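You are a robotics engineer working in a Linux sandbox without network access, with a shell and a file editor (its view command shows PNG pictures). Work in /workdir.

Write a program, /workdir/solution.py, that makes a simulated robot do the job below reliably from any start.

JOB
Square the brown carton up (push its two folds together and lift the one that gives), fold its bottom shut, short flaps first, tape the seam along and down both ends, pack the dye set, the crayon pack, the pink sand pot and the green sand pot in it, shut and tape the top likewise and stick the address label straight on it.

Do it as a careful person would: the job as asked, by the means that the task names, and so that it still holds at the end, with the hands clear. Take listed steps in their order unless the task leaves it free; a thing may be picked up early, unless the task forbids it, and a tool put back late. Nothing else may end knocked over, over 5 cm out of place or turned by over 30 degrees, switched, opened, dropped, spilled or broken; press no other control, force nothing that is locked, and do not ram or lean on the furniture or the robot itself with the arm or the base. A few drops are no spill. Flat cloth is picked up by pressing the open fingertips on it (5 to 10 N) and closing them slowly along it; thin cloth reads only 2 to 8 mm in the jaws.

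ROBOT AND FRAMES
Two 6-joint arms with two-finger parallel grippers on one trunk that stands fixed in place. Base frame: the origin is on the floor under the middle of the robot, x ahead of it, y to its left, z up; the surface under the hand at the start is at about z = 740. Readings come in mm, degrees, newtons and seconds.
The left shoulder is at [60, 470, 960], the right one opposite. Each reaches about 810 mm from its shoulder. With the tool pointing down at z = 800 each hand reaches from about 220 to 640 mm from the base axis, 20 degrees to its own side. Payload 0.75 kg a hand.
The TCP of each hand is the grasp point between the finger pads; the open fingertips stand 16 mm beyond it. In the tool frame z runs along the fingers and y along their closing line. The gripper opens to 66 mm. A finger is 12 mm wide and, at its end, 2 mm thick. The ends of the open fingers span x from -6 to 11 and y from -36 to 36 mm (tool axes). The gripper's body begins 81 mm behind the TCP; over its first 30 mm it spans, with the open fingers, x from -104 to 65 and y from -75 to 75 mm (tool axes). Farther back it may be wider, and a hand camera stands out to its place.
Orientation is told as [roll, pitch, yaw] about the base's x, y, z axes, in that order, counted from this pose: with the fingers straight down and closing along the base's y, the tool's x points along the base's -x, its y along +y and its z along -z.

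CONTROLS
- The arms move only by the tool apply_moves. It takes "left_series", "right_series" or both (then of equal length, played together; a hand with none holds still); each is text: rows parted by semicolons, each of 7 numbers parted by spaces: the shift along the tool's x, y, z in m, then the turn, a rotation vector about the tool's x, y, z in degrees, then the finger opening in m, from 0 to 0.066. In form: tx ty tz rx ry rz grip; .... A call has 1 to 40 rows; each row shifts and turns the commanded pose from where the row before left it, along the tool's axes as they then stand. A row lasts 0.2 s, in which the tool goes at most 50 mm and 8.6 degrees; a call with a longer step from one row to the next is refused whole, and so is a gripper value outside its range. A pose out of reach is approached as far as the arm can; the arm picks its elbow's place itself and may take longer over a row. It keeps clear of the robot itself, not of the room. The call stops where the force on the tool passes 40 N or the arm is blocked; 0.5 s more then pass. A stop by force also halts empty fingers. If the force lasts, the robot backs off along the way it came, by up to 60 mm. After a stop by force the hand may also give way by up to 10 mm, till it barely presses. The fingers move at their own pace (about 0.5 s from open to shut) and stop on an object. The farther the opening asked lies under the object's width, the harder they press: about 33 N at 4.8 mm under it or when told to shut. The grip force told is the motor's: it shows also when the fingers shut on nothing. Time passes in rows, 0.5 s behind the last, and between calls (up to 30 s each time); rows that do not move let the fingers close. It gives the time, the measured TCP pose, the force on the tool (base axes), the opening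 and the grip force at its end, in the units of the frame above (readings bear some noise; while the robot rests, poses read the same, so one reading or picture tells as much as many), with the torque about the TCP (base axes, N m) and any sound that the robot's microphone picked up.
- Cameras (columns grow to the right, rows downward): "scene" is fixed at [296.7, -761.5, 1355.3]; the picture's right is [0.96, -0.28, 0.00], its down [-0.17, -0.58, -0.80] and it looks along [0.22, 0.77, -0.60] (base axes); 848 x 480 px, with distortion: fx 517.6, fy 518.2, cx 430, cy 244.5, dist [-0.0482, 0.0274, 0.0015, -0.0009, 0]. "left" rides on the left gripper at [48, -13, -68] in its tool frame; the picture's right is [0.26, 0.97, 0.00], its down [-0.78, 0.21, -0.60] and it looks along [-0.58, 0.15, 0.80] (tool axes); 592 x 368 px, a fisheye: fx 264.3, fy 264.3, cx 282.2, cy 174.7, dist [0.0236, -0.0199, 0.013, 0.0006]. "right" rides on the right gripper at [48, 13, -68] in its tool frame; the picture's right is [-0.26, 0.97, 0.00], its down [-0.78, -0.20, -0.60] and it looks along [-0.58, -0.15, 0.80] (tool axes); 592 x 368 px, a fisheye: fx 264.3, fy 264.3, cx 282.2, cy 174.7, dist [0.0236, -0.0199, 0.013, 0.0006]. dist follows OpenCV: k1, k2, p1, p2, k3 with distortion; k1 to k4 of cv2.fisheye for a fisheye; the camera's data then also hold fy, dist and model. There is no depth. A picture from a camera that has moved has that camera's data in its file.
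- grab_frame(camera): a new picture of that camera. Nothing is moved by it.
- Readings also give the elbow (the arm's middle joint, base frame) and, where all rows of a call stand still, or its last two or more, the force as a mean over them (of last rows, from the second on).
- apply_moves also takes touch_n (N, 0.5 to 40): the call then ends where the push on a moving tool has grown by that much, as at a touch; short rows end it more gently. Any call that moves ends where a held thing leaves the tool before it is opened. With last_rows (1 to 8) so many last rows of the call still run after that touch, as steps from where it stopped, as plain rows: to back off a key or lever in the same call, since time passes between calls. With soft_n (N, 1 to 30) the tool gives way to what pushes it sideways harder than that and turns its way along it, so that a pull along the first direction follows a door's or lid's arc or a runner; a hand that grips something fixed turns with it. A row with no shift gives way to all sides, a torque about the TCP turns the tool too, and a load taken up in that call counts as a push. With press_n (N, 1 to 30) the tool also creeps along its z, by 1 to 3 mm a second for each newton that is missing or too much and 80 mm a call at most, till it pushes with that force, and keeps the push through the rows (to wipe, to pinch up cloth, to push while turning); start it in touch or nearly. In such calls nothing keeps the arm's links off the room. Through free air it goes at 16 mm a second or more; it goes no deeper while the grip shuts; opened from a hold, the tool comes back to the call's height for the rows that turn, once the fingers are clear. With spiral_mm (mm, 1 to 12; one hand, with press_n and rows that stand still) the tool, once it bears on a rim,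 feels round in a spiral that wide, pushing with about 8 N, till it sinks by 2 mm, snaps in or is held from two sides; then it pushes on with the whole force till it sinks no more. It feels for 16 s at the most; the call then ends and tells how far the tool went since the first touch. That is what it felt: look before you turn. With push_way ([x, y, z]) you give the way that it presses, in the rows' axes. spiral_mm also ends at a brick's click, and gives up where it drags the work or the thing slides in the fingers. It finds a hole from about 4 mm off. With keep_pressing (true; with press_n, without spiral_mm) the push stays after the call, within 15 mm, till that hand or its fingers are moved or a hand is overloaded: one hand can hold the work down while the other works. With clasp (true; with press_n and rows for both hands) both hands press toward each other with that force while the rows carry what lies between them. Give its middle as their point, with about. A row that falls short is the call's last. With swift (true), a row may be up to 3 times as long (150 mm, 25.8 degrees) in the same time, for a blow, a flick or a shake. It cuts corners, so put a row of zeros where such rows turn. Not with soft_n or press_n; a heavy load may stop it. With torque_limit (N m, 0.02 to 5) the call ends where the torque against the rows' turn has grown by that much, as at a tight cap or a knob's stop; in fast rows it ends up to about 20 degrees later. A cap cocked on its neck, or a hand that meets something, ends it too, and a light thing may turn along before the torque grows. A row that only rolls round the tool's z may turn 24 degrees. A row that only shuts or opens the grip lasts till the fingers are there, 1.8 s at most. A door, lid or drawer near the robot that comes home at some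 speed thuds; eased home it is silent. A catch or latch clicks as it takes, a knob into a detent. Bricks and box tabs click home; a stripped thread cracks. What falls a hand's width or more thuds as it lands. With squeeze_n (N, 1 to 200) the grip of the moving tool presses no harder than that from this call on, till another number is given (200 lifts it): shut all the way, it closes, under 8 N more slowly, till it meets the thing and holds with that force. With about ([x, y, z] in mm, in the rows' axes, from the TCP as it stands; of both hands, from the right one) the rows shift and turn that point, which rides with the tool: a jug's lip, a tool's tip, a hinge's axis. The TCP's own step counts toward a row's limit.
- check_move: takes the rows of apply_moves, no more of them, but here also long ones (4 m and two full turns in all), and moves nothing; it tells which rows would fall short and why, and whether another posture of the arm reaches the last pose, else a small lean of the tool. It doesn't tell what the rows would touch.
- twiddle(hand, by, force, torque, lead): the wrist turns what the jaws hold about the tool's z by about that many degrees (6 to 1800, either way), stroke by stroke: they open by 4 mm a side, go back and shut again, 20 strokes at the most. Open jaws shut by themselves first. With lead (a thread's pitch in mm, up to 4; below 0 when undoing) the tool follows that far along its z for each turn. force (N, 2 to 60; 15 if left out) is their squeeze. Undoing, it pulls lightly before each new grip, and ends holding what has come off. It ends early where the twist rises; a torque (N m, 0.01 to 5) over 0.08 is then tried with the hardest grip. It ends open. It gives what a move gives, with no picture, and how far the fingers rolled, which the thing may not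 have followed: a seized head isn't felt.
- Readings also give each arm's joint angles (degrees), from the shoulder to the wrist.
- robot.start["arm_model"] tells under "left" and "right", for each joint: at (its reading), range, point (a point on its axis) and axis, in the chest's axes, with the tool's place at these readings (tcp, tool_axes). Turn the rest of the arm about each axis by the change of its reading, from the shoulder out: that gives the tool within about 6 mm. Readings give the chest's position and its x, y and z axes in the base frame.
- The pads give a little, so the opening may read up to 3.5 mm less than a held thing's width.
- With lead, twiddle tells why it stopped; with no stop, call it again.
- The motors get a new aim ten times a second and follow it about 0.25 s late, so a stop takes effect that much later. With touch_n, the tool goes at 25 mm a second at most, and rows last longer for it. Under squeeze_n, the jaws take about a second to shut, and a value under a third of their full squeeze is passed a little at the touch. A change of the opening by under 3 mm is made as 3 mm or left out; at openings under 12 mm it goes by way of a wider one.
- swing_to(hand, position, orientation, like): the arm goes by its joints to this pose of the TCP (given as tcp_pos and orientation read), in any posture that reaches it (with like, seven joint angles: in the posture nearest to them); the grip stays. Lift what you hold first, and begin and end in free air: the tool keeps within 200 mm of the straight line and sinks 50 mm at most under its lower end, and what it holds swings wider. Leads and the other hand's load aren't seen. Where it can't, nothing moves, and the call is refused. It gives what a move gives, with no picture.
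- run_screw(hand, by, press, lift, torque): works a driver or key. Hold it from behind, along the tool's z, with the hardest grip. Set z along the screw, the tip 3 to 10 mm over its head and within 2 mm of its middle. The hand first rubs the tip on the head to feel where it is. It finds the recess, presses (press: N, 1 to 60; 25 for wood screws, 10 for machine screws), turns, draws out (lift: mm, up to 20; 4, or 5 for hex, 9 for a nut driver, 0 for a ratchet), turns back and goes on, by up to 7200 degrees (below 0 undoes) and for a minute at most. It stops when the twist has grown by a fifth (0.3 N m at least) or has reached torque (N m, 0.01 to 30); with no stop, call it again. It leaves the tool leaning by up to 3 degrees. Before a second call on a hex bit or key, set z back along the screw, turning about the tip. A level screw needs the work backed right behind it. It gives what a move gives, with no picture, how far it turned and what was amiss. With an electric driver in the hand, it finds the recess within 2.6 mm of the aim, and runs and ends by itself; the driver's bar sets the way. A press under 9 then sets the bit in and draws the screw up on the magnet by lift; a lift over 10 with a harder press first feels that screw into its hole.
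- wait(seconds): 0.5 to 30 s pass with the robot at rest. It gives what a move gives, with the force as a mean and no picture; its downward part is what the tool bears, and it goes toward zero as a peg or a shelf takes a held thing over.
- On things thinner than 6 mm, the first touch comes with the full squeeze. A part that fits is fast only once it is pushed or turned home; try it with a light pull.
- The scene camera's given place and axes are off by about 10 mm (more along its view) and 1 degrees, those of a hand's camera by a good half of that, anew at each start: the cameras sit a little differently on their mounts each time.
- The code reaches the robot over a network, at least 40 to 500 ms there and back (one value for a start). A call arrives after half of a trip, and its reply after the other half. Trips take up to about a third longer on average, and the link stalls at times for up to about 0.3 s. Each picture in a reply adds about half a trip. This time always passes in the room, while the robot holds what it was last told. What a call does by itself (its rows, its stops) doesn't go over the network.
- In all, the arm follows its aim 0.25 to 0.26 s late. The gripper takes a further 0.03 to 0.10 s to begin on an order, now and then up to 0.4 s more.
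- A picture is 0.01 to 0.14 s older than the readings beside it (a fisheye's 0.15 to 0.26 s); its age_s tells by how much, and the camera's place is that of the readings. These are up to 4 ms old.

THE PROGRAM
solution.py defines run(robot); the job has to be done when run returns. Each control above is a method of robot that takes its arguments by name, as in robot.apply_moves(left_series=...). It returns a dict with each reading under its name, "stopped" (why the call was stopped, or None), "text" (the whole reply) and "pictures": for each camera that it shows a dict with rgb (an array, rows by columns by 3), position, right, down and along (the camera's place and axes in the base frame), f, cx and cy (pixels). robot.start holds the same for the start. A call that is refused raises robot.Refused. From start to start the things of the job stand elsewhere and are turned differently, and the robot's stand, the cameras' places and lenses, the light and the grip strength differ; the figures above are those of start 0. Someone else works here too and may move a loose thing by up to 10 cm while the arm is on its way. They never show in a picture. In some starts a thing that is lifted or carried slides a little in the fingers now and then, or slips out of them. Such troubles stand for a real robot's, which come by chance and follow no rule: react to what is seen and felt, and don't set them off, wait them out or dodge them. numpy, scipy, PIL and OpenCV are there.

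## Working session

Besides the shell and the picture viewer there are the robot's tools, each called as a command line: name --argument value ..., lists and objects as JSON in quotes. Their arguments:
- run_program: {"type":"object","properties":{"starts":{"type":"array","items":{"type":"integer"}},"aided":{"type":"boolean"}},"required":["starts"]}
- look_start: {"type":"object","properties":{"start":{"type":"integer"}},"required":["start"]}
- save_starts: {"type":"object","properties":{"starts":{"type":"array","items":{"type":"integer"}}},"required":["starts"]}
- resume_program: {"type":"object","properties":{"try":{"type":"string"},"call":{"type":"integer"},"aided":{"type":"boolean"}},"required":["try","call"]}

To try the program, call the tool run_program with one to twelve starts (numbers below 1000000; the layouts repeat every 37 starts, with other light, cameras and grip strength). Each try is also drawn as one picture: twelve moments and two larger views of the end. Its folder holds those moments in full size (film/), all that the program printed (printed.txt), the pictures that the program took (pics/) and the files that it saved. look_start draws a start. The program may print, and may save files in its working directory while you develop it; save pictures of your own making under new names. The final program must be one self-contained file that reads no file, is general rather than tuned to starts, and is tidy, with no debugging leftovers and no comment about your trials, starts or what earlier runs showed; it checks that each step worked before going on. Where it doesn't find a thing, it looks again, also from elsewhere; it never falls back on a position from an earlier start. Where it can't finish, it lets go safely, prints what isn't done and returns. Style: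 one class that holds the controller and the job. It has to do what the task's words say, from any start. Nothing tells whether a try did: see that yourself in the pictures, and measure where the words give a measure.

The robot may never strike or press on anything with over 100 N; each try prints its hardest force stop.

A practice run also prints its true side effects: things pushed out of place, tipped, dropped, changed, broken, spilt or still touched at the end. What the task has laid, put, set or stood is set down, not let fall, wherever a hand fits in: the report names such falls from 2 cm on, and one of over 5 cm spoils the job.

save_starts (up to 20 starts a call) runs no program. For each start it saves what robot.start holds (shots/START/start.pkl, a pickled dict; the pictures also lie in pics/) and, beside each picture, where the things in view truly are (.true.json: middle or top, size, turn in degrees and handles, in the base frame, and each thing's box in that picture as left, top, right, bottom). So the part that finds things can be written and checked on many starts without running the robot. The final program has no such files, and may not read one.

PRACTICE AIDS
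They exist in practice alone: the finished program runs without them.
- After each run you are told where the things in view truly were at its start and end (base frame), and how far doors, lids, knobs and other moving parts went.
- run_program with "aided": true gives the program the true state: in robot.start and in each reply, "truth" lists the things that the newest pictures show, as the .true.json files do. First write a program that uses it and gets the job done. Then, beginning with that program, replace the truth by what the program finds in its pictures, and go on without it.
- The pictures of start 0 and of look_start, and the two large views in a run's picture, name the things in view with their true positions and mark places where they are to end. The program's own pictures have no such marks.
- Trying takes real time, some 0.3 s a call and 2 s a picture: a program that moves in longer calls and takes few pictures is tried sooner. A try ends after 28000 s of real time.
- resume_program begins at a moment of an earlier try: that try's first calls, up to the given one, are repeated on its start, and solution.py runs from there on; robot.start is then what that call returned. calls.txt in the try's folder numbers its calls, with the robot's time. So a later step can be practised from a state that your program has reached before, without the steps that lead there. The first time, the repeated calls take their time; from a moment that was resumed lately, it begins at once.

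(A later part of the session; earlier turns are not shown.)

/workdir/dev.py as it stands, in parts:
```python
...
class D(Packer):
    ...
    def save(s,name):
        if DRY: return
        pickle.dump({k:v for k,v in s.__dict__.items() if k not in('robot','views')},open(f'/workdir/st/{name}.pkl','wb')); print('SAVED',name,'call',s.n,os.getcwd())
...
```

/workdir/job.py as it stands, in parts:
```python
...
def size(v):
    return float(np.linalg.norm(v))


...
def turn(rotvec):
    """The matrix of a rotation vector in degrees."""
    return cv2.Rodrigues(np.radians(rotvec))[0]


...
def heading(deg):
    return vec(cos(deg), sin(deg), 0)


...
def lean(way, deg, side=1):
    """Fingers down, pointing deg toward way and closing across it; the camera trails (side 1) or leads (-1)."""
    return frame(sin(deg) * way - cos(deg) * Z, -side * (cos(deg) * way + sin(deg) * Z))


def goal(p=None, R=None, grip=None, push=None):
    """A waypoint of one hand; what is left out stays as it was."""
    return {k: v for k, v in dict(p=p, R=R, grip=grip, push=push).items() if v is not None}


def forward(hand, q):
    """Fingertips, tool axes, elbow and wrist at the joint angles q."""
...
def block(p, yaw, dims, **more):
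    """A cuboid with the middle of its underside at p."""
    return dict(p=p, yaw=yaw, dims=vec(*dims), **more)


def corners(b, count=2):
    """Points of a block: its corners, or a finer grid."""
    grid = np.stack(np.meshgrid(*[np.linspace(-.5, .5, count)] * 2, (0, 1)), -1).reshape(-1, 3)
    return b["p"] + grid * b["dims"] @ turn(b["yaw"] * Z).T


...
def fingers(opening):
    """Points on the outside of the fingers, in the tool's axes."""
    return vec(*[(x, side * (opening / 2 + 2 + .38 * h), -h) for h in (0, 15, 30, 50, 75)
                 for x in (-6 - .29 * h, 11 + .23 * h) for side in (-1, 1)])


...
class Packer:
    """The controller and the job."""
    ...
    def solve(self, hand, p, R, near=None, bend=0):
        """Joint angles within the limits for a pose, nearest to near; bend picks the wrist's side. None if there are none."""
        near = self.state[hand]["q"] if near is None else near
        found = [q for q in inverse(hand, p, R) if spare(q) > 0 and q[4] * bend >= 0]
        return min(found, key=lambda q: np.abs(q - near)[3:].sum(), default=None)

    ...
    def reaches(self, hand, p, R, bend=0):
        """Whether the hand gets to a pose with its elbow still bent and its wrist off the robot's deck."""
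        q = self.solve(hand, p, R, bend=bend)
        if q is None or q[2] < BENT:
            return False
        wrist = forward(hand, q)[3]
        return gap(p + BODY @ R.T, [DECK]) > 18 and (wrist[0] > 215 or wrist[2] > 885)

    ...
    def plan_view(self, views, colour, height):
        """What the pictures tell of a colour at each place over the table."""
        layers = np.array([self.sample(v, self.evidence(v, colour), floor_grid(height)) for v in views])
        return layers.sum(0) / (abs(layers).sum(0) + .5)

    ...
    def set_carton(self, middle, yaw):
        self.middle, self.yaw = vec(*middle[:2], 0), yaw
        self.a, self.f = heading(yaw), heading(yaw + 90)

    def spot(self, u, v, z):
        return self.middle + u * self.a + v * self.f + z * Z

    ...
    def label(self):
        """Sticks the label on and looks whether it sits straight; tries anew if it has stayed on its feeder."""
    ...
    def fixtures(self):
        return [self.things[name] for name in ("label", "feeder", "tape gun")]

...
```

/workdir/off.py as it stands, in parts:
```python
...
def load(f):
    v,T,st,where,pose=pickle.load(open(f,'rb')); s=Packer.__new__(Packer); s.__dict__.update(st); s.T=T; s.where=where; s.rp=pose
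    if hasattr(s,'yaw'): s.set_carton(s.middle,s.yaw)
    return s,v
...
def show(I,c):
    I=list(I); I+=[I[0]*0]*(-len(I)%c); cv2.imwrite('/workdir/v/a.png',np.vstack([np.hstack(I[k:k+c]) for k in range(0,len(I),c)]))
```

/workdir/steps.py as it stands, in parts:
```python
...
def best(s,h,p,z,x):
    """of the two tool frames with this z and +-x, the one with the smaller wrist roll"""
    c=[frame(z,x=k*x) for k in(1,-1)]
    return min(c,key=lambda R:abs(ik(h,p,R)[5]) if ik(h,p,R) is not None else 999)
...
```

View /workdir/v/a.png

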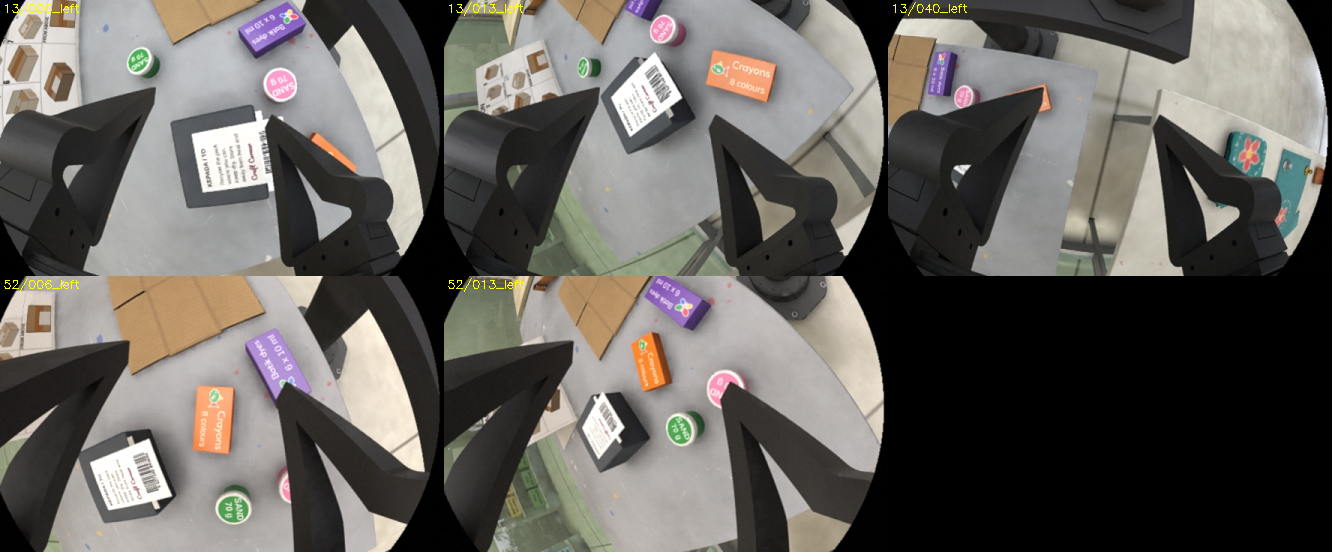

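```bash
cd /workdir && cat runs/086_start13/pics/006_left.json | head -c 700; echo; cat >> off.py <<'E'
import json
def state(d,n):
    s=Packer.__new__(Packer); s.__dict__.update(pickle.loads(pickle.load(open(f'/workdir/runs/{d}/states.pkl','rb'))[n])); return s
def views_of(d,lo=1,hi=40):
    """hand pictures of a run as views, with the numbers of their calls"""
    S=pickle.load(open(f'/workdir/runs/{d}/states.pkl','rb')); out=[]
    C=[l for l in open(f'/workdir/runs/{d}/calls.txt')]
    for f in sorted(glob.glob(f'/workdir/runs/{d}/pics/*_left.json')+glob.glob(f'/workdir/runs/{d}/pics/*_right.json')):
        n=int(f.split('/')[-1][:3]); h=f.split('_')[-1][:-5]
        if not lo<=n<=hi: continue
        j=json.load(open(f)); best=None
        for k in range(max(1,n-25),n+1):
            if k not in S: continue
            r=pickle.loads(S[k])['reply']; q=np.delete(vec(*r[h+'_joint angles']),2); p,R=forward(h,q)[:2]; m=R.T@(vec(*j['position'])-p)
            A=np.column_stack([j[x] for x in('right','down','along')]); e=size(m-vec(48,-13 if h=='left' else 13,-84))+100*size(R.T@A[:,2]-vec(-.58,.15 if h=='left' else -.15,.8))
            if best is None or e<best[0]-1e-6: best=e,k,q,m,R.T@A
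        out.append(dict(j,rgb=cv2.imread(f[:-4]+'png')[...,::-1].copy(),hand=h,q=best[2],mount=best[3:],n=best[1],e=best[0]))
    return out
E
cat > t4.py <<'E'
from off import *
for d in sys.argv[1:]:
    V=views_of(d,1,33); s=state(d,40); print(d,len(V),[round(v['e']) for v in V],s.edges)
    seen=s.plan_view(V,'grey',TABLE); np.save('v/seen_%s.npy'%d,seen)
show([cv2.resize(np.uint8(127+127*np.load('v/seen_%s.npy'%d))[::-1,::-1],None,fx=2,fy=2,interpolation=0) for d in sys.argv[1:]],2)
E
export OMP_NUM_THREADS=1; python3 t4.py 086_start13 086_start52 086_start1 086_start5; grep -h EDGES runs/08*/log.txt | cut -c1-22 | tr '\n' ' '
```

```text
{"position": [418.2, 218.0, 1037.4], "right": [-0.8726, 0.446, -0.1994], "down": [0.4525, 0.8917, 0.0142], "along": [0.1842, -0.0778, -0.9798], "f": 264.3, "cx": 282.2, "cy": 174.7, "fy": 264.3, "dist": [0.0236, -0.0199, 0.013, 0.0006], "model": "fisheye", "age_s": 0.208}
086_start13 16 [2, 4, 3, 4, 4, 4, 3, 4, 3, 4, 3, 4, 4, 4, 3, 5] [370. 440.]
086_start52 16 [2, 2, 2, 2, 2, 2, 1, 2, 2, 2, 2, 2, 1, 1, 2, 1] [400. 545.]
086_start1 16 [2, 1, 1, 1, 1, 2, 1, 2, 1, 2, 2, 2, 1, 1, 2, 1] [225. 450.]
086_start5 16 [1, 2, 1, 1, 1, 1, 1, 1, 1, 1, 1, 1, 2, 1, 1, 2] [275. 495.]
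EDGES [275. 450.] ERR  EDGES [230. 450.] ERR  EDGES [275. 450.] ERR  EDGES [225. 545.] ERR  EDGES [230. 445.] ERR  EDGES [235. 495.] ERR  EDGES [275. 455.] ERR  EDGES [225. 450.] ERR  EDGES [225. 545.] ERR  EDGES [230. 445.] ERR  EDGES [235. 495.] ERR  EDGES [275. 455.] ERR  EDGES [225. 450.] ERR  EDGES [275. 450.] ERR  EDGES [225. 550.] ERR  EDGES [230. 445.] ERR  EDGES [235. 495.] ERR  EDGES [190. 400.] ERR  EDGES [180. 395.] ERR  EDGES [230. 445.] ERR  EDGES [225. 450.] ERR  EDGES [275. 340.] ERR  EDGES [230. 345.] ERR  EDGES [235. 345.] ERR  EDGES [280. 445.] ERR  EDGES [220. 400.] ERR  EDGES [275. 450.] ERR  EDGES [220. 550.] ERR  EDGES [235. 495.] ERR  EDGES [400. 535.] ERR  EDGES [220. 545.] ERR  EDGES [235. 495.] ERR  EDGES [275. 450.] ERR  EDGES [180. 395.] ERR  EDGES [400. 530.] ERR  EDGES [230. 445.] ERR  EDGES [225. 450.] ERR  EDGES [235. 440.] ERR  EDGES [230. 345.] ERR  EDGES [230. 500.] ERR  EDGES [395. 545.] ERR  EDGES [275. 450.] ERR  EDGES [225. 550.] ERR  EDGES [235. 495.] ERR  EDGES [225. 450.] ERR  EDGES [175. 400.] ERR  EDGES [235. 445.] ERR  EDGES [230. 390.] ERR  EDGES [225. 445.] ERR  EDGES [230. 500.] ERR  EDGES [185. 400.] ERR  EDGES [275. 495.] ERR  EDGES [230. 445.] ERR  EDGES [235. 500.] ERR  
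```

View /workdir/v/a.png

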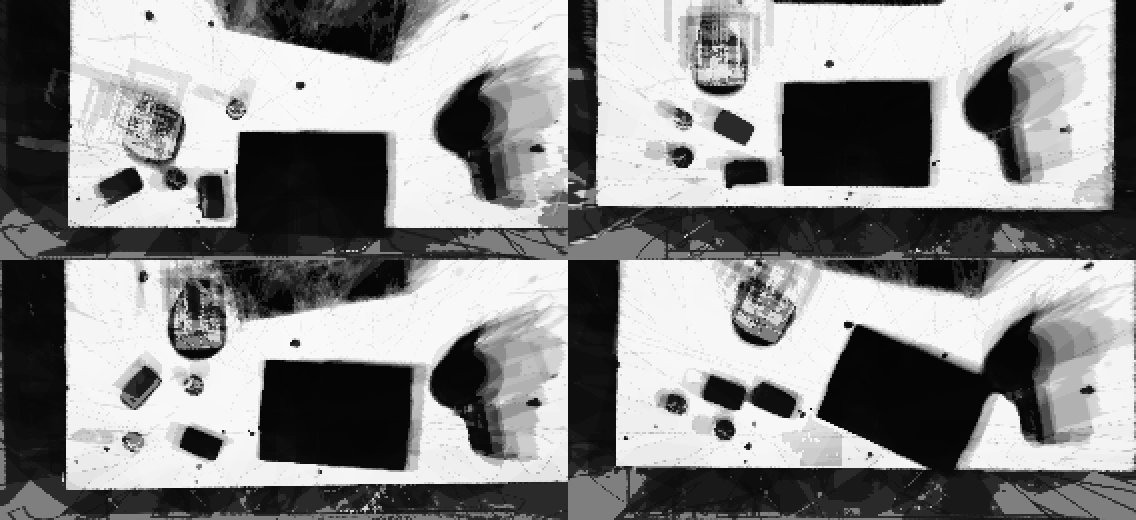

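```bash
cd /workdir && export OMP_NUM_THREADS=1; cat > t4.py <<'E'
from off import *
for d in sorted(glob.glob('runs/08[356]_start*')):
    d=d[5:]
    try: V=views_of(d,1,33); s=state(d,40)
    except Exception as e: continue
    seen=s.plan_view(V,'grey',TABLE); o=[]
    for pc in (80,85,90):
        pr=np.percentile(seen[:,60:226],pc,axis=1)[:60]; front=np.cumsum(pr).argmin()
        left = 200 + np.cumsum(np.percentile(seen[front + 4:front + 50], 70, axis=0)[200:]).argmax(); o.append((150+5*int(front),-800+5*int(left)))
    g=pickle.load(open(f'runs/{d}/states.pkl','rb')); g=pickle.loads(g[40])['T']['red tape gun']['centre']
    print(d,o,'true',g[0]-444+225,g[1]+546+450,flush=True)
E
python3 t4.py
```

```text
083_start11 [(185, 400), (185, 400), (185, 400)] true 175.0 400.0
083_start12 [(180, 395), (180, 395), (180, 395)] true 175.0 400.0
083_start17 [(230, 445), (230, 445), (230, 445)] true 225.0 450.0
083_start20 [(225, 450), (220, 450), (220, 450)] true 225.0 450.0
083_start26 [(275, 340), (270, 340), (270, 340)] true 275.0 350.0
083_start3 [(225, 345), (225, 345), (225, 345)] true 225.0 350.0
083_start33 [(235, 345), (235, 345), (230, 345)] true 225.0 350.0
083_start34 [(280, 445), (280, 445), (280, 445)] true 275.0 450.0
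083_start4 [(220, 400), (220, 400), (220, 400)] true 225.0 400.0
083_start6 [(275, 450), (275, 450), (275, 450)] true 275.0 450.0
083_start7 [(220, 550), (220, 550), (220, 550)] true 225.0 550.0
083_start9 [(235, 495), (235, 495), (235, 495)] true 225.0 500.0
085_start0 [(275, 450), (275, 450), (275, 450)] true 275.0 450.0
085_start12 [(180, 395), (180, 395), (180, 395)] true 175.0 400.0
085_start15 [(275, 535), (275, 535), (275, 535)] true 275.0 550.0
085_start17 [(230, 445), (230, 445), (230, 445)] true 225.0 450.0
085_start20 [(225, 450), (220, 450), (220, 450)] true 225.0 450.0
085_start22 [(230, 440), (230, 440), (230, 440)] true 225.0 450.0
085_start3 [(225, 345), (225, 345), (225, 345)] true 225.0 350.0
085_start46 [(230, 500), (230, 500), (230, 500)] true 193.0 471.0
085_start52 [(275, 545), (275, 545), (275, 545)] true 223.0 524.0
085_start6 [(275, 450), (275, 450), (275, 450)] true 275.0 450.0
085_start7 [(220, 550), (220, 550), (220, 550)] true 225.0 550.0
085_start9 [(235, 495), (235, 495), (235, 495)] true 225.0 500.0
086_start1 [(225, 450), (225, 450), (220, 450)] true 225.0 450.0
086_start10 [(175, 400), (175, 400), (175, 400)] true 175.0 400.0
086_start13 [(225, 445), (225, 445), (225, 445)] true 225.0 450.0
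086_start17 [(230, 445), (230, 445), (230, 445)] true 225.0 450.0
086_start2 [(230, 390), (230, 390), (225, 390)] true 225.0 400.0
086_start20 [(225, 445), (225, 445), (220, 445)] true 225.0 450.0
086_start46 [(230, 500), (230, 500), (230, 500)] true 198.0 470.0
086_start48 [(185, 400), (185, 400), (185, 400)] true 189.0 368.0
086_start5 [(270, 495), (270, 495), (270, 495)] true 275.0 500.0
086_start52 [(275, 545), (275, 545), (275, 545)] true 275.0 550.0
086_start8 [(230, 445), (230, 445), (230, 445)] true 225.0 450.0
086_start9 [(235, 500), (235, 500), (235, 500)] true 225.0 500.0
```

```bash
cd /workdir && ./lg2 086_start20 128 175 190; echo; ./lg2 086_start2 465 490 170; grep -E "STATION|PLACE" runs/086_start2/log.txt runs/086_start20/log.txt
```

```text
[128|274] pinch:865 r 472,-109,1020 e 1,-1,1 g50 F10  
[129|275] pinch:866 r 463,-61,958 e -1,-0,-1 g50 F3  
[130|276] pinch:867 r 463,-60,958 e -1,1,-0 g2 F5   | 382,-8,864 y-83 t90 lbf63 lw87 rbf125
[131|278] unpinch:871 l 447,66,959 e 1,-4,0 g40 F1  
[132|279] unpinch:873 l 440,125,1014 e 1,0,-0 g40 F7  
[133|280] fold_short:916 l 439,124,1019 e 0,-0,0 g40 F4  
[134|284] fold_short:916 l 389,137,1012 e 0,-2,0 g0 F2  
[135|285] fold_short:917 l 389,138,965 e 0,-1,0 g0 F3  
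[136|291] fold_short:918 l 397,85,867 e -1,3,-1 g0 F11   | 380,-6,864 y-83 t90 lbf153 lw87 rbf95
[137|300] fold_short:919  
[138|303] fold_short:921 l 398,68,1012 e -1,-2,-0 g0 F11   | 380,-6,864 y-83 t90 lbf97 lw87 rbf95
[139|305] unpinch:871 r 462,-59,956 e -3,2,-3 g40 F3  
[140|306] unpinch:873 r 471,-104,1014 e 0,-1,1 g40 F3  
[141|307] pinch:865 r 471,-105,1018 e 1,-2,-0 g40 F4  
[142|309] pinch:865 r 309,-50,1019 e 0,2,0 g50 F8  
[143|310] pinch:866 r 302,-4,959 e -0,1,0 g50 F5  
[144|312] pinch:867 r 303,-3,959 e 0,3,-0 g2 F7   | 386,-4,864 y-82 t90 lbf97 lw87 rbf95
[145|313] fold_long:934 r 303,-3,959 e 1,2,-0 g2 F6  
[146|314] fold_long:935 l 398,68,1019 e -1,-3,0 g0 F10  
[147|318] fold_long:935 l 480,84,1017 e 1,-1,1 g0 F4  
[148|320] fold_long:936 l 476,83,966 e -1,-2,-1 g0 F2  
[149|324] fold_long:937 l 398,68,919 e -2,-5,5 g0 F11   | 384,-2,864 y-80 t90 bbf90 lbf97 lw87 rbf95
[150|326] fold_long:941 l 402,68,915 e -4,-6,1 g0 F20   | 386,-2,864 y-80 t90 bbf90 lbf96 lw87 rbf95
[151|328] unpinch:871 r 305,-4,956 e 3,1,-3 g40 F3   | 386,-2,864 y-80 t90 bbf90 lbf95 lw87 rbf95
[152|329] unpinch:873 r 310,-48,1015 e 2,0,1 g40 F5   | 386,-2,864 y-80 t90 bbf90 lbf94 lw87 rbf95
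[153|330] fold_long:946 r 273,-12,971 e 1,1,2 g0 F3  
[154|333] sweep:927 l 405,70,916 e -0,-4,2 g0 F19 r 344,-2,960 e 0,1,4 g0 F12   | 394,-2,866 y-76 t90 bbf90 btf4 fbf40 lbf94 lw87 rbf95
[155|335] sweep:927 l 406,71,916 e 1,-3,3 g0 F4 r 350,2,950 e -3,4,35 g0 F7 stopped in row 4 (left hand): the force on the tool passed its limit at 40 N (the readings are from after the stop
TROUBLE 155 stopped in row 4 (left hand): the force on the tool passed its limit at 40 N (the readings are from  ['fold_long:952', 'sweep:927']
[157|337] let_go:1500 l 409,73,917 e 3,2,1 g25 F2 r 348,2,950 e -1,0,1 g25 F3   | 415,4,864 y-67 t90 bbf90 btf4 fbf45 lbf94 lw87 rbf95
[158|338] let_go:1501 l 406,72,955 e 0,1,-2 g25 F6 r 350,-1,990 e 1,-3,-0 g25 F4   | 417,4,864 y-59 t90 bbf57 fbf25 lbf94 lw87 rbf95
[159|339] let_go:1502 l 406,70,1018 e -0,-1,-2 g25 F4 r 351,-2,1019 e 2,-4,-1 g25 F4   | 416,4,864 y-59 t90 bbf53 fbf25 lbf94 lw87 rbf95
[162|345] let_go:1502 l 398,331,999 e -2,1,-1 g66 F2 r 402,-330,1000 e 2,0,-0 g66 F2  
[163|346] look_at:743 l 398,331,1047 e -2,1,1 g66 F3 r 400,-331,1046 e -0,-1,0 g66 F3  
[164|349] look_at:743 l 329,183,1089 e -0,1,3 g66 F2 r 328,-197,1088 e -1,0,2 g66 F6  
[167|351] look_at:743 l 329,183,1088 e -0,1,2 g66 F3 r 328,-197,1087 e -1,0,1 g66 F6  
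[168|353] look_at:743 l 401,184,1087 e 2,1,1 g66 F8 r 400,-196,1087 e 1,1,1 g66 F10  
FAIL RuntimeError("the carton isn't where and as it should be") ['job:56', 'go_on:95', '<lambda>:1614', 'shut:982', 'persist:1494']

[465|945] tape_half:1162 r 422,-387,963 e 1,2,-1 g22 F6  roller 205,2,71 RO 177,-27,10 snap
[466|946] put_gun:1081 r 425,-379,942 e 1,1,-1 g22 F1  roller 198,8,50 RO 177,-29,10 
[467|952] put_gun:1081 r 391,-395,819 e 3,-0,-1 g22 F9  roller 204,16,-8 RO 176,-36,13 
[468|958] put_gun:1083 r 430,-619,823 e 4,-1,2 g22 F4  roller 640,165,-3 RO 182,-34,12 
[469|959] put_gun:1084 r 418,-620,793 e 4,-1,2 g22 F1  roller 638,153,-34 RO 183,-33,12 
[470|961] set_down:447 r 411,-621,755 e 5,-0,4 g22 F13  roller 637,144,-71 RO 181,-30,12 
[471|962] leave_gun:1094 r 410,-621,752 e 4,-0,1 g46 F5  roller 637,144,-67 RO 182,-30,19 
[472|964] leave_gun:1096 r 409,-621,901 e 3,-1,1 g46 F4  
[473|965] lay_strip:1199 l 340,63,903 e -2,-1,1 g66 F4   | 351,-14,790 y99 t90 bbf90 btf90 fbf90 ftf90 lbf90 ltf91 lw87 rbf91 rtf94
[474|966] look_at:743 l 341,63,905 e -1,-1,3 g66 F3 r 409,-622,902 e 3,-1,2 g46 F4  
[475|973] look_at:743 l 301,173,936 e -3,-1,-3 g66 F4 r 304,-206,939 e 1,-0,-1 g66 F3  
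   CARTON top guess [353.2 -16.  -82. ] seen [353.2 -16.  -80.8   0. ] err [ 2.2 -2.   0.2] share 0.82 351,-14,790 y99 t90 bbf90 btf90 fbf90 ftf90 lbf90 ltf91 lw87 rbf91 
[478|974] spin_carton:1179 l 301,173,937 e -3,-1,-2 g66 F5 r 304,-206,939 e 1,-0,-1 g66 F3  
[479|978] spin_carton:1179 l 255,82,872 e -2,-2,-3 g66 F6 r 450,-116,874 e 1,-0,-1 g66 F7  
[480|986] spin_carton:1184 l 453,50,843 e -2,-2,-3 g66 F4 r 246,-112,845 e 0,0,-1 g66 F4   | 346,-28,790 y6 t90 bbf90 btf90 fbf90 ftf90 lbf90 ltf91 lw87 rbf91 rtf94
[481|988] spin_carton:1184 l 454,52,866 e -2,-2,-3 g66 F4 r 244,-115,868 e -0,-1,-1 g66 F4  
[482|995] spin_carton:1184 l 233,35,816 e -44,-21,5 g66 F3 r 464,-96,811 e 41,20,-1 g66 F3  
FAIL RuntimeError('left hand out of reach, approached as far as the arm can') ['job:56', 'go_on:95', '<lambda>:1615', 'tape:1206', 'spin_carton:1184']
runs/086_start2/log.txt:PLACE [ 425.5 -275.5 -110. ] -> [ 440. -180.  -83.]
runs/086_start2/log.txt:STATION [350. -30.   0.] 30
runs/086_start20/log.txt:PLACE [ 473.  -177.   -94.5] -> [ 440. -120.  -90.]
runs/086_start20/log.txt:STATION [380. -10.   0.] 30
```

```bash
cd /workdir && export OMP_NUM_THREADS=1; tail -4 runs/086_start2/calls.txt | cut -c1-300; cat > t5.py <<'E'
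from off import *
s=state('086_start2',481); print(s.error); print({k:v for k,v in state('086_start2',481).reply.items() if 'angle' in k})
s.robot=None
rim=RIM['top']
def both(yaw, side, off, z, push=0, shift=O):
    corner = LONG * heading(yaw) + side * WIDE * heading(yaw + 90)
    out = heading(yaw + side * 45)
    return [goal(s.middle + shift + k * (corner + (off - 25) * out) + z * Z, turn(18 * out) @ lean(-k * out, 13), 66, -push * k * out) for k in (-1, 1)]
print(s.yaw,s.middle)
for top in (-31,-40,-50,-70,-100,-130,-141):
  for off,z in ((20,rim+25),(18,rim-28),(0,rim-28)):
    o=[]
    for h,g in zip(HANDS,both(top+35,-1,off,z)):
        q=s.solve(h,g['p'],g['R'],bend=1); o+=[g['p'].round(),None if q is None else (q.round(),forward(h,q)[3].round(),round(gap(g['p']+np.vstack([fingers(66),BODY])@g['R'].T,[DECK])))]
    print(top,off,*o)
E
python3 t5.py 2>&1 | sed 's/array//g' | cut -c1-260
```

```text
480 986.5 s apply_moves
481 987.5 s apply_moves
482 994.6 s apply_moves
483 994.6 s grab_frame
{'left': ([ 0.1, -0. , -0.5,  0.9, -0.2,  1.3,  0.4,  0.8,  3.7, -0.5,  0.2, -0.1]), 'right': ([-0.7, -0.7,  0.4,  1.3,  1.5,  1.4, -1.5, -3.6, -0.1,  0.4, -0.7,  0.1])}
{'left_joint angles': [41.9, 36.0, 0.0, 74.2, 14.9, 53.7, -100.0], 'right_joint angles': [74.8, 14.1, 0.0, 110.7, -28.5, 52.6, 37.0]}
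-80.75 [353.2 -16.    0. ]
-31 20 [238.  51. 864.] (([ 77.,  25.,  93., -25.,  64.,  46.]), ([ 159.,   34., 1065.]), 40) [468. -83. 864.] (([  37.,   36.,   75.,   20.,   56., -113.]), ([ 462., -164., 1065.]), 239)
-31 18 [240.  50. 812.] (([ 77.,  31.,  95., -27.,  57.,  49.]), ([ 160.,   33., 1012.]), 6) [467. -82. 812.] (([  37.,   40.,   78.,   22.,   49., -116.]), ([ 461., -163., 1012.]), 208)
-31 0 [253.  38. 812.] (([ 76.,  33.,  91., -26.,  58.,  47.]), ([ 174.,   21., 1012.]), 13) [453. -70. 812.] (([  39.,   40.,   79.,   21.,   48., -114.]), ([ 447., -151., 1012.]), 196)
-40 20 [250.  68. 864.] (([ 75.,  21., 100., -26.,  57.,  37.]), ([ 169.,   64., 1065.]), 46) [ 456. -100.  864.] (([  38.,   30.,   84.,   18.,   50., -104.]), ([ 438., -179., 1065.]), 220)
-40 18 [252.  67. 812.] (([ 75.,  27., 102., -29.,  50.,  41.]), ([ 170.,   62., 1012.]), 8) [455. -99. 812.] (([  38.,   35.,   87.,   21.,   42., -108.]), ([ 436., -178., 1012.]), 199)
-40 0 [263.  53. 812.] (([ 74.,  29.,  98., -28.,  51.,  39.]), ([ 182.,   48., 1012.]), 18) [443. -85. 812.] (([  40.,   35.,   87.,   20.,   42., -105.]), ([ 425., -164., 1012.]), 188)
-50 20 [266.  85. 864.] (([ 71.,  17., 106., -26.,  50.,  25.]), ([ 186.,   94., 1065.]), 56) [ 440. -117.  864.] (([ 39.,  25.,  93.,  15.,  43., -93.]), ([ 408., -192., 1065.]), 199)
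-50 18 [267.  83. 812.] (([ 71.,  23., 108., -30.,  43.,  31.]), ([ 187.,   93., 1012.]), 21) [ 439. -115.  812.] (([ 39.,  30.,  96.,  18.,  35., -96.]), ([ 407., -190., 1012.]), 175)
-50 0 [276.  68. 812.] (([ 71.,  26., 104., -29.,  44.,  29.]), ([ 196.,   77., 1012.]), 27) [ 430. -100.  812.] (([ 41.,  31.,  95.,  16.,  35., -93.]), ([ 398., -174., 1012.]), 167)
-70 20 [306. 108. 864.] (([ 62.,  13., 113., -21.,  38.,  -6.]), ([ 234.,  145., 1065.]), 85) [ 400. -141.  864.] (([ 44.,  16., 107.,   2.,  34., -60.]), ([ 345., -200., 1065.]), 161)
-70 18 [307. 106. 812.] (([ 62.,  20., 115., -26.,  30.,   1.]), ([ 234.,  143., 1012.]), 49) [ 400. -139.  812.] (([ 44.,  23., 109.,   3.,  26., -60.]), ([ 344., -198., 1012.]), 131)
-70 0 [310.  89. 812.] (([ 63.,  22., 111., -25.,  31.,   0.]), ([ 237.,  125., 1012.]), 50) [ 397. -121.  812.] (([ 46.,  24., 107.,   1.,  27., -57.]), ([ 341., -180., 1012.]), 128)
-100 20 [375. 115. 864.] (([ 47.,  17., 107.,   7.,  35., -70.]), ([ 330.,  183., 1065.]), 144) [ 332. -147.  864.] (([ 57.,  11., 116., -23.,  39.,   1.]), ([ 254., -171., 1065.]), 102)
-100 18 [374. 113. 812.] (([ 47.,  23., 109.,   8.,  26., -72.]), ([ 330.,  181., 1012.]), 110) [ 332. -145.  812.] (([ 57.,  18., 118., -29.,  30.,   8.]), ([ 255., -169., 1012.]), 64)
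-100 0 [368.  97. 812.] (([ 49.,  24., 107.,   6.,  27., -68.]), ([ 323.,  164., 1012.]), 105) [ 339. -129.  812.] (([ 58.,  20., 114., -28.,  32.,   8.]), ([ 261., -152., 1012.]), 69)
-130 20 [438.  87. 864.] (([  39.,   31.,   83.,   21.,   53., -114.]), ([ 433.,  168., 1065.]), 214) [ 269. -119.  864.] (([ 71.,  16., 107., -27.,  57.,  43.]), ([ 190., -100., 1065.]), 61)
-130 18 [436.  86. 812.] (([  39.,   36.,   86.,   23.,   45., -117.]), ([ 431.,  167., 1012.]), 181) [ 271. -118.  812.] (([ 70.,  23., 109., -30.,  49.,  48.]), ([ 191.,  -99., 1012.]), 27)
-130 0 [422.  74. 812.] (([  41.,   35.,   87.,   22.,   44., -115.]), ([ 418.,  155., 1012.]), 170) [ 284. -106.  812.] (([ 69.,  25., 106., -29.,  50.,  46.]), ([ 205.,  -88., 1012.]), 34)
-141 20 [456.  69. 864.] (([  38.,   38.,   70.,   22.,   62., -123.]), ([ 467.,  149., 1065.]), 231) [ 251. -101.  864.] (([ 74.,  21., 100., -24.,  64.,  54.]), ([ 177.,  -68., 1065.]), 52)
-141 18 [454.  68. 812.] (([  38.,   42.,   73.,   23.,   55., -126.]), ([ 465.,  148., 1012.]), 198) [ 253. -100.  812.] (([ 74.,  27., 103., -26.,  57.,  58.]), ([ 179.,  -67., 1012.]), 18)
-141 0 [438.  59. 812.] (([  40.,   41.,   76.,   23.,   53., -125.]), ([ 449.,  140., 1012.]), 185) [268. -91. 812.] (([ 72.,  28.,  99., -26.,  58.,  56.]), ([ 194.,  -58., 1012.]), 30)
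```

```bash
cd /workdir && export OMP_NUM_THREADS=1; cat > t5.py <<'E'
from off import *
class R: start={'left_joint angles':[43.4,18.6,0,81.2,0,81,43.1],'right_joint angles':[51.5,13.7,0,75,.2,92.2,51.2]}
s=Packer(R); A={}
for x,y in product(range(350,411,10),range(-70,21,10)):
    s.set_carton(vec(x,y),SEAM)
    above = [(vec(*g["p"][:2], 943) - d * s.a, g["R"], d) for g in map(s.stowed, GOODS) for d in range(0, 140, 10)]
    A[x,y]=max((d + 10 for p, R, d in above if not s.reaches("left", p, R)), default=0)
for L in range(37):
    s.things,s.edges=pickle.load(open(f'lay/{L}.pkl','rb')); label=s.things['label']; s.things['feeder']=block(label['p']+26*heading(label['yaw']+90),label['yaw'],(120,118,74))
    F=[]
    for (x,y),aside in A.items():
        s.set_carton(vec(x,y),SEAM)
        zones = [block(s.spot(0, 0, TABLE), SEAM + k, (280, 116, 99)) for k in (0, 45, 90, 135)]
        zones += [block(s.spot(u, 0, TABLE), SEAM, dims) for u, dims in ((30, (400, 170, 99)), (-aside, (240, 170, 99)), (-aside - 180, (140, 60, 99)))]
        room = min(gap(corners(b, 7), zones) for b in s.fixtures())
        F.append((abs(x - 378) / 4 + abs(y + 5) / 6 + max(s.edges[0] + 100 - x, 0) / 2 - 2 * min(room, 18),x,y,round(room)))
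    b=min(f for f in F if f[2]>=-50)
    if b[1]<380 or b[3]<18: print(L,s.edges,label['p'][:2].round(),b[1:],[min(f for f in F if f[1]>=x and f[2]>=yy)[1:] for x,yy in((360,-50),(370,-50),(370,-70))])
E
python3 t5.py
```

```text
2 [230. 390.] [555.  90.] (370, -50, 18) [(370, -50, 18), (370, -50, 18), (370, -50, 18)]
4 [220. 400.] [537.  42.] (350, -50, 2) [(360, -50, -8), (370, -50, -17), (370, -70, -12)]
8 [230. 445.] [555. 140.] (380, -10, 17) [(380, -10, 17), (380, -10, 17), (380, -10, 17)]
10 [175. 400.] [535.  58.] (350, -50, 6) [(360, -50, -1), (370, -50, -7), (370, -70, -1)]
11 [190. 400.] [448. 182.] (350, -50, 10) [(360, -50, 0), (370, -50, -10), (370, -70, -7)]
13 [175. 500.] [439. 242.] (350, -10, 18) [(360, -30, 19), (370, -50, 11), (370, -70, 14)]
16 [225. 450.] [568. 104.] (370, -20, 20) [(370, -20, 20), (370, -20, 20), (370, -20, 20)]
23 [225. 450.] [555. 140.] (380, -10, 17) [(380, -10, 17), (380, -10, 17), (380, -10, 17)]
24 [175. 350.] [522.  92.] (350, -50, 9) [(360, -50, 3), (370, -50, -3), (370, -70, 13)]
25 [225. 350.] [541.  58.] (350, -50, 2) [(360, -50, -4), (370, -50, -10), (370, -70, -2)]
33 [235. 345.] [605. -15.] (370, -10, 25) [(370, -10, 25), (370, -10, 25), (370, -10, 25)]
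36 [225. 450.] [555. 140.] (380, -10, 17) [(380, -10, 17), (380, -10, 17), (380, -10, 17)]
```

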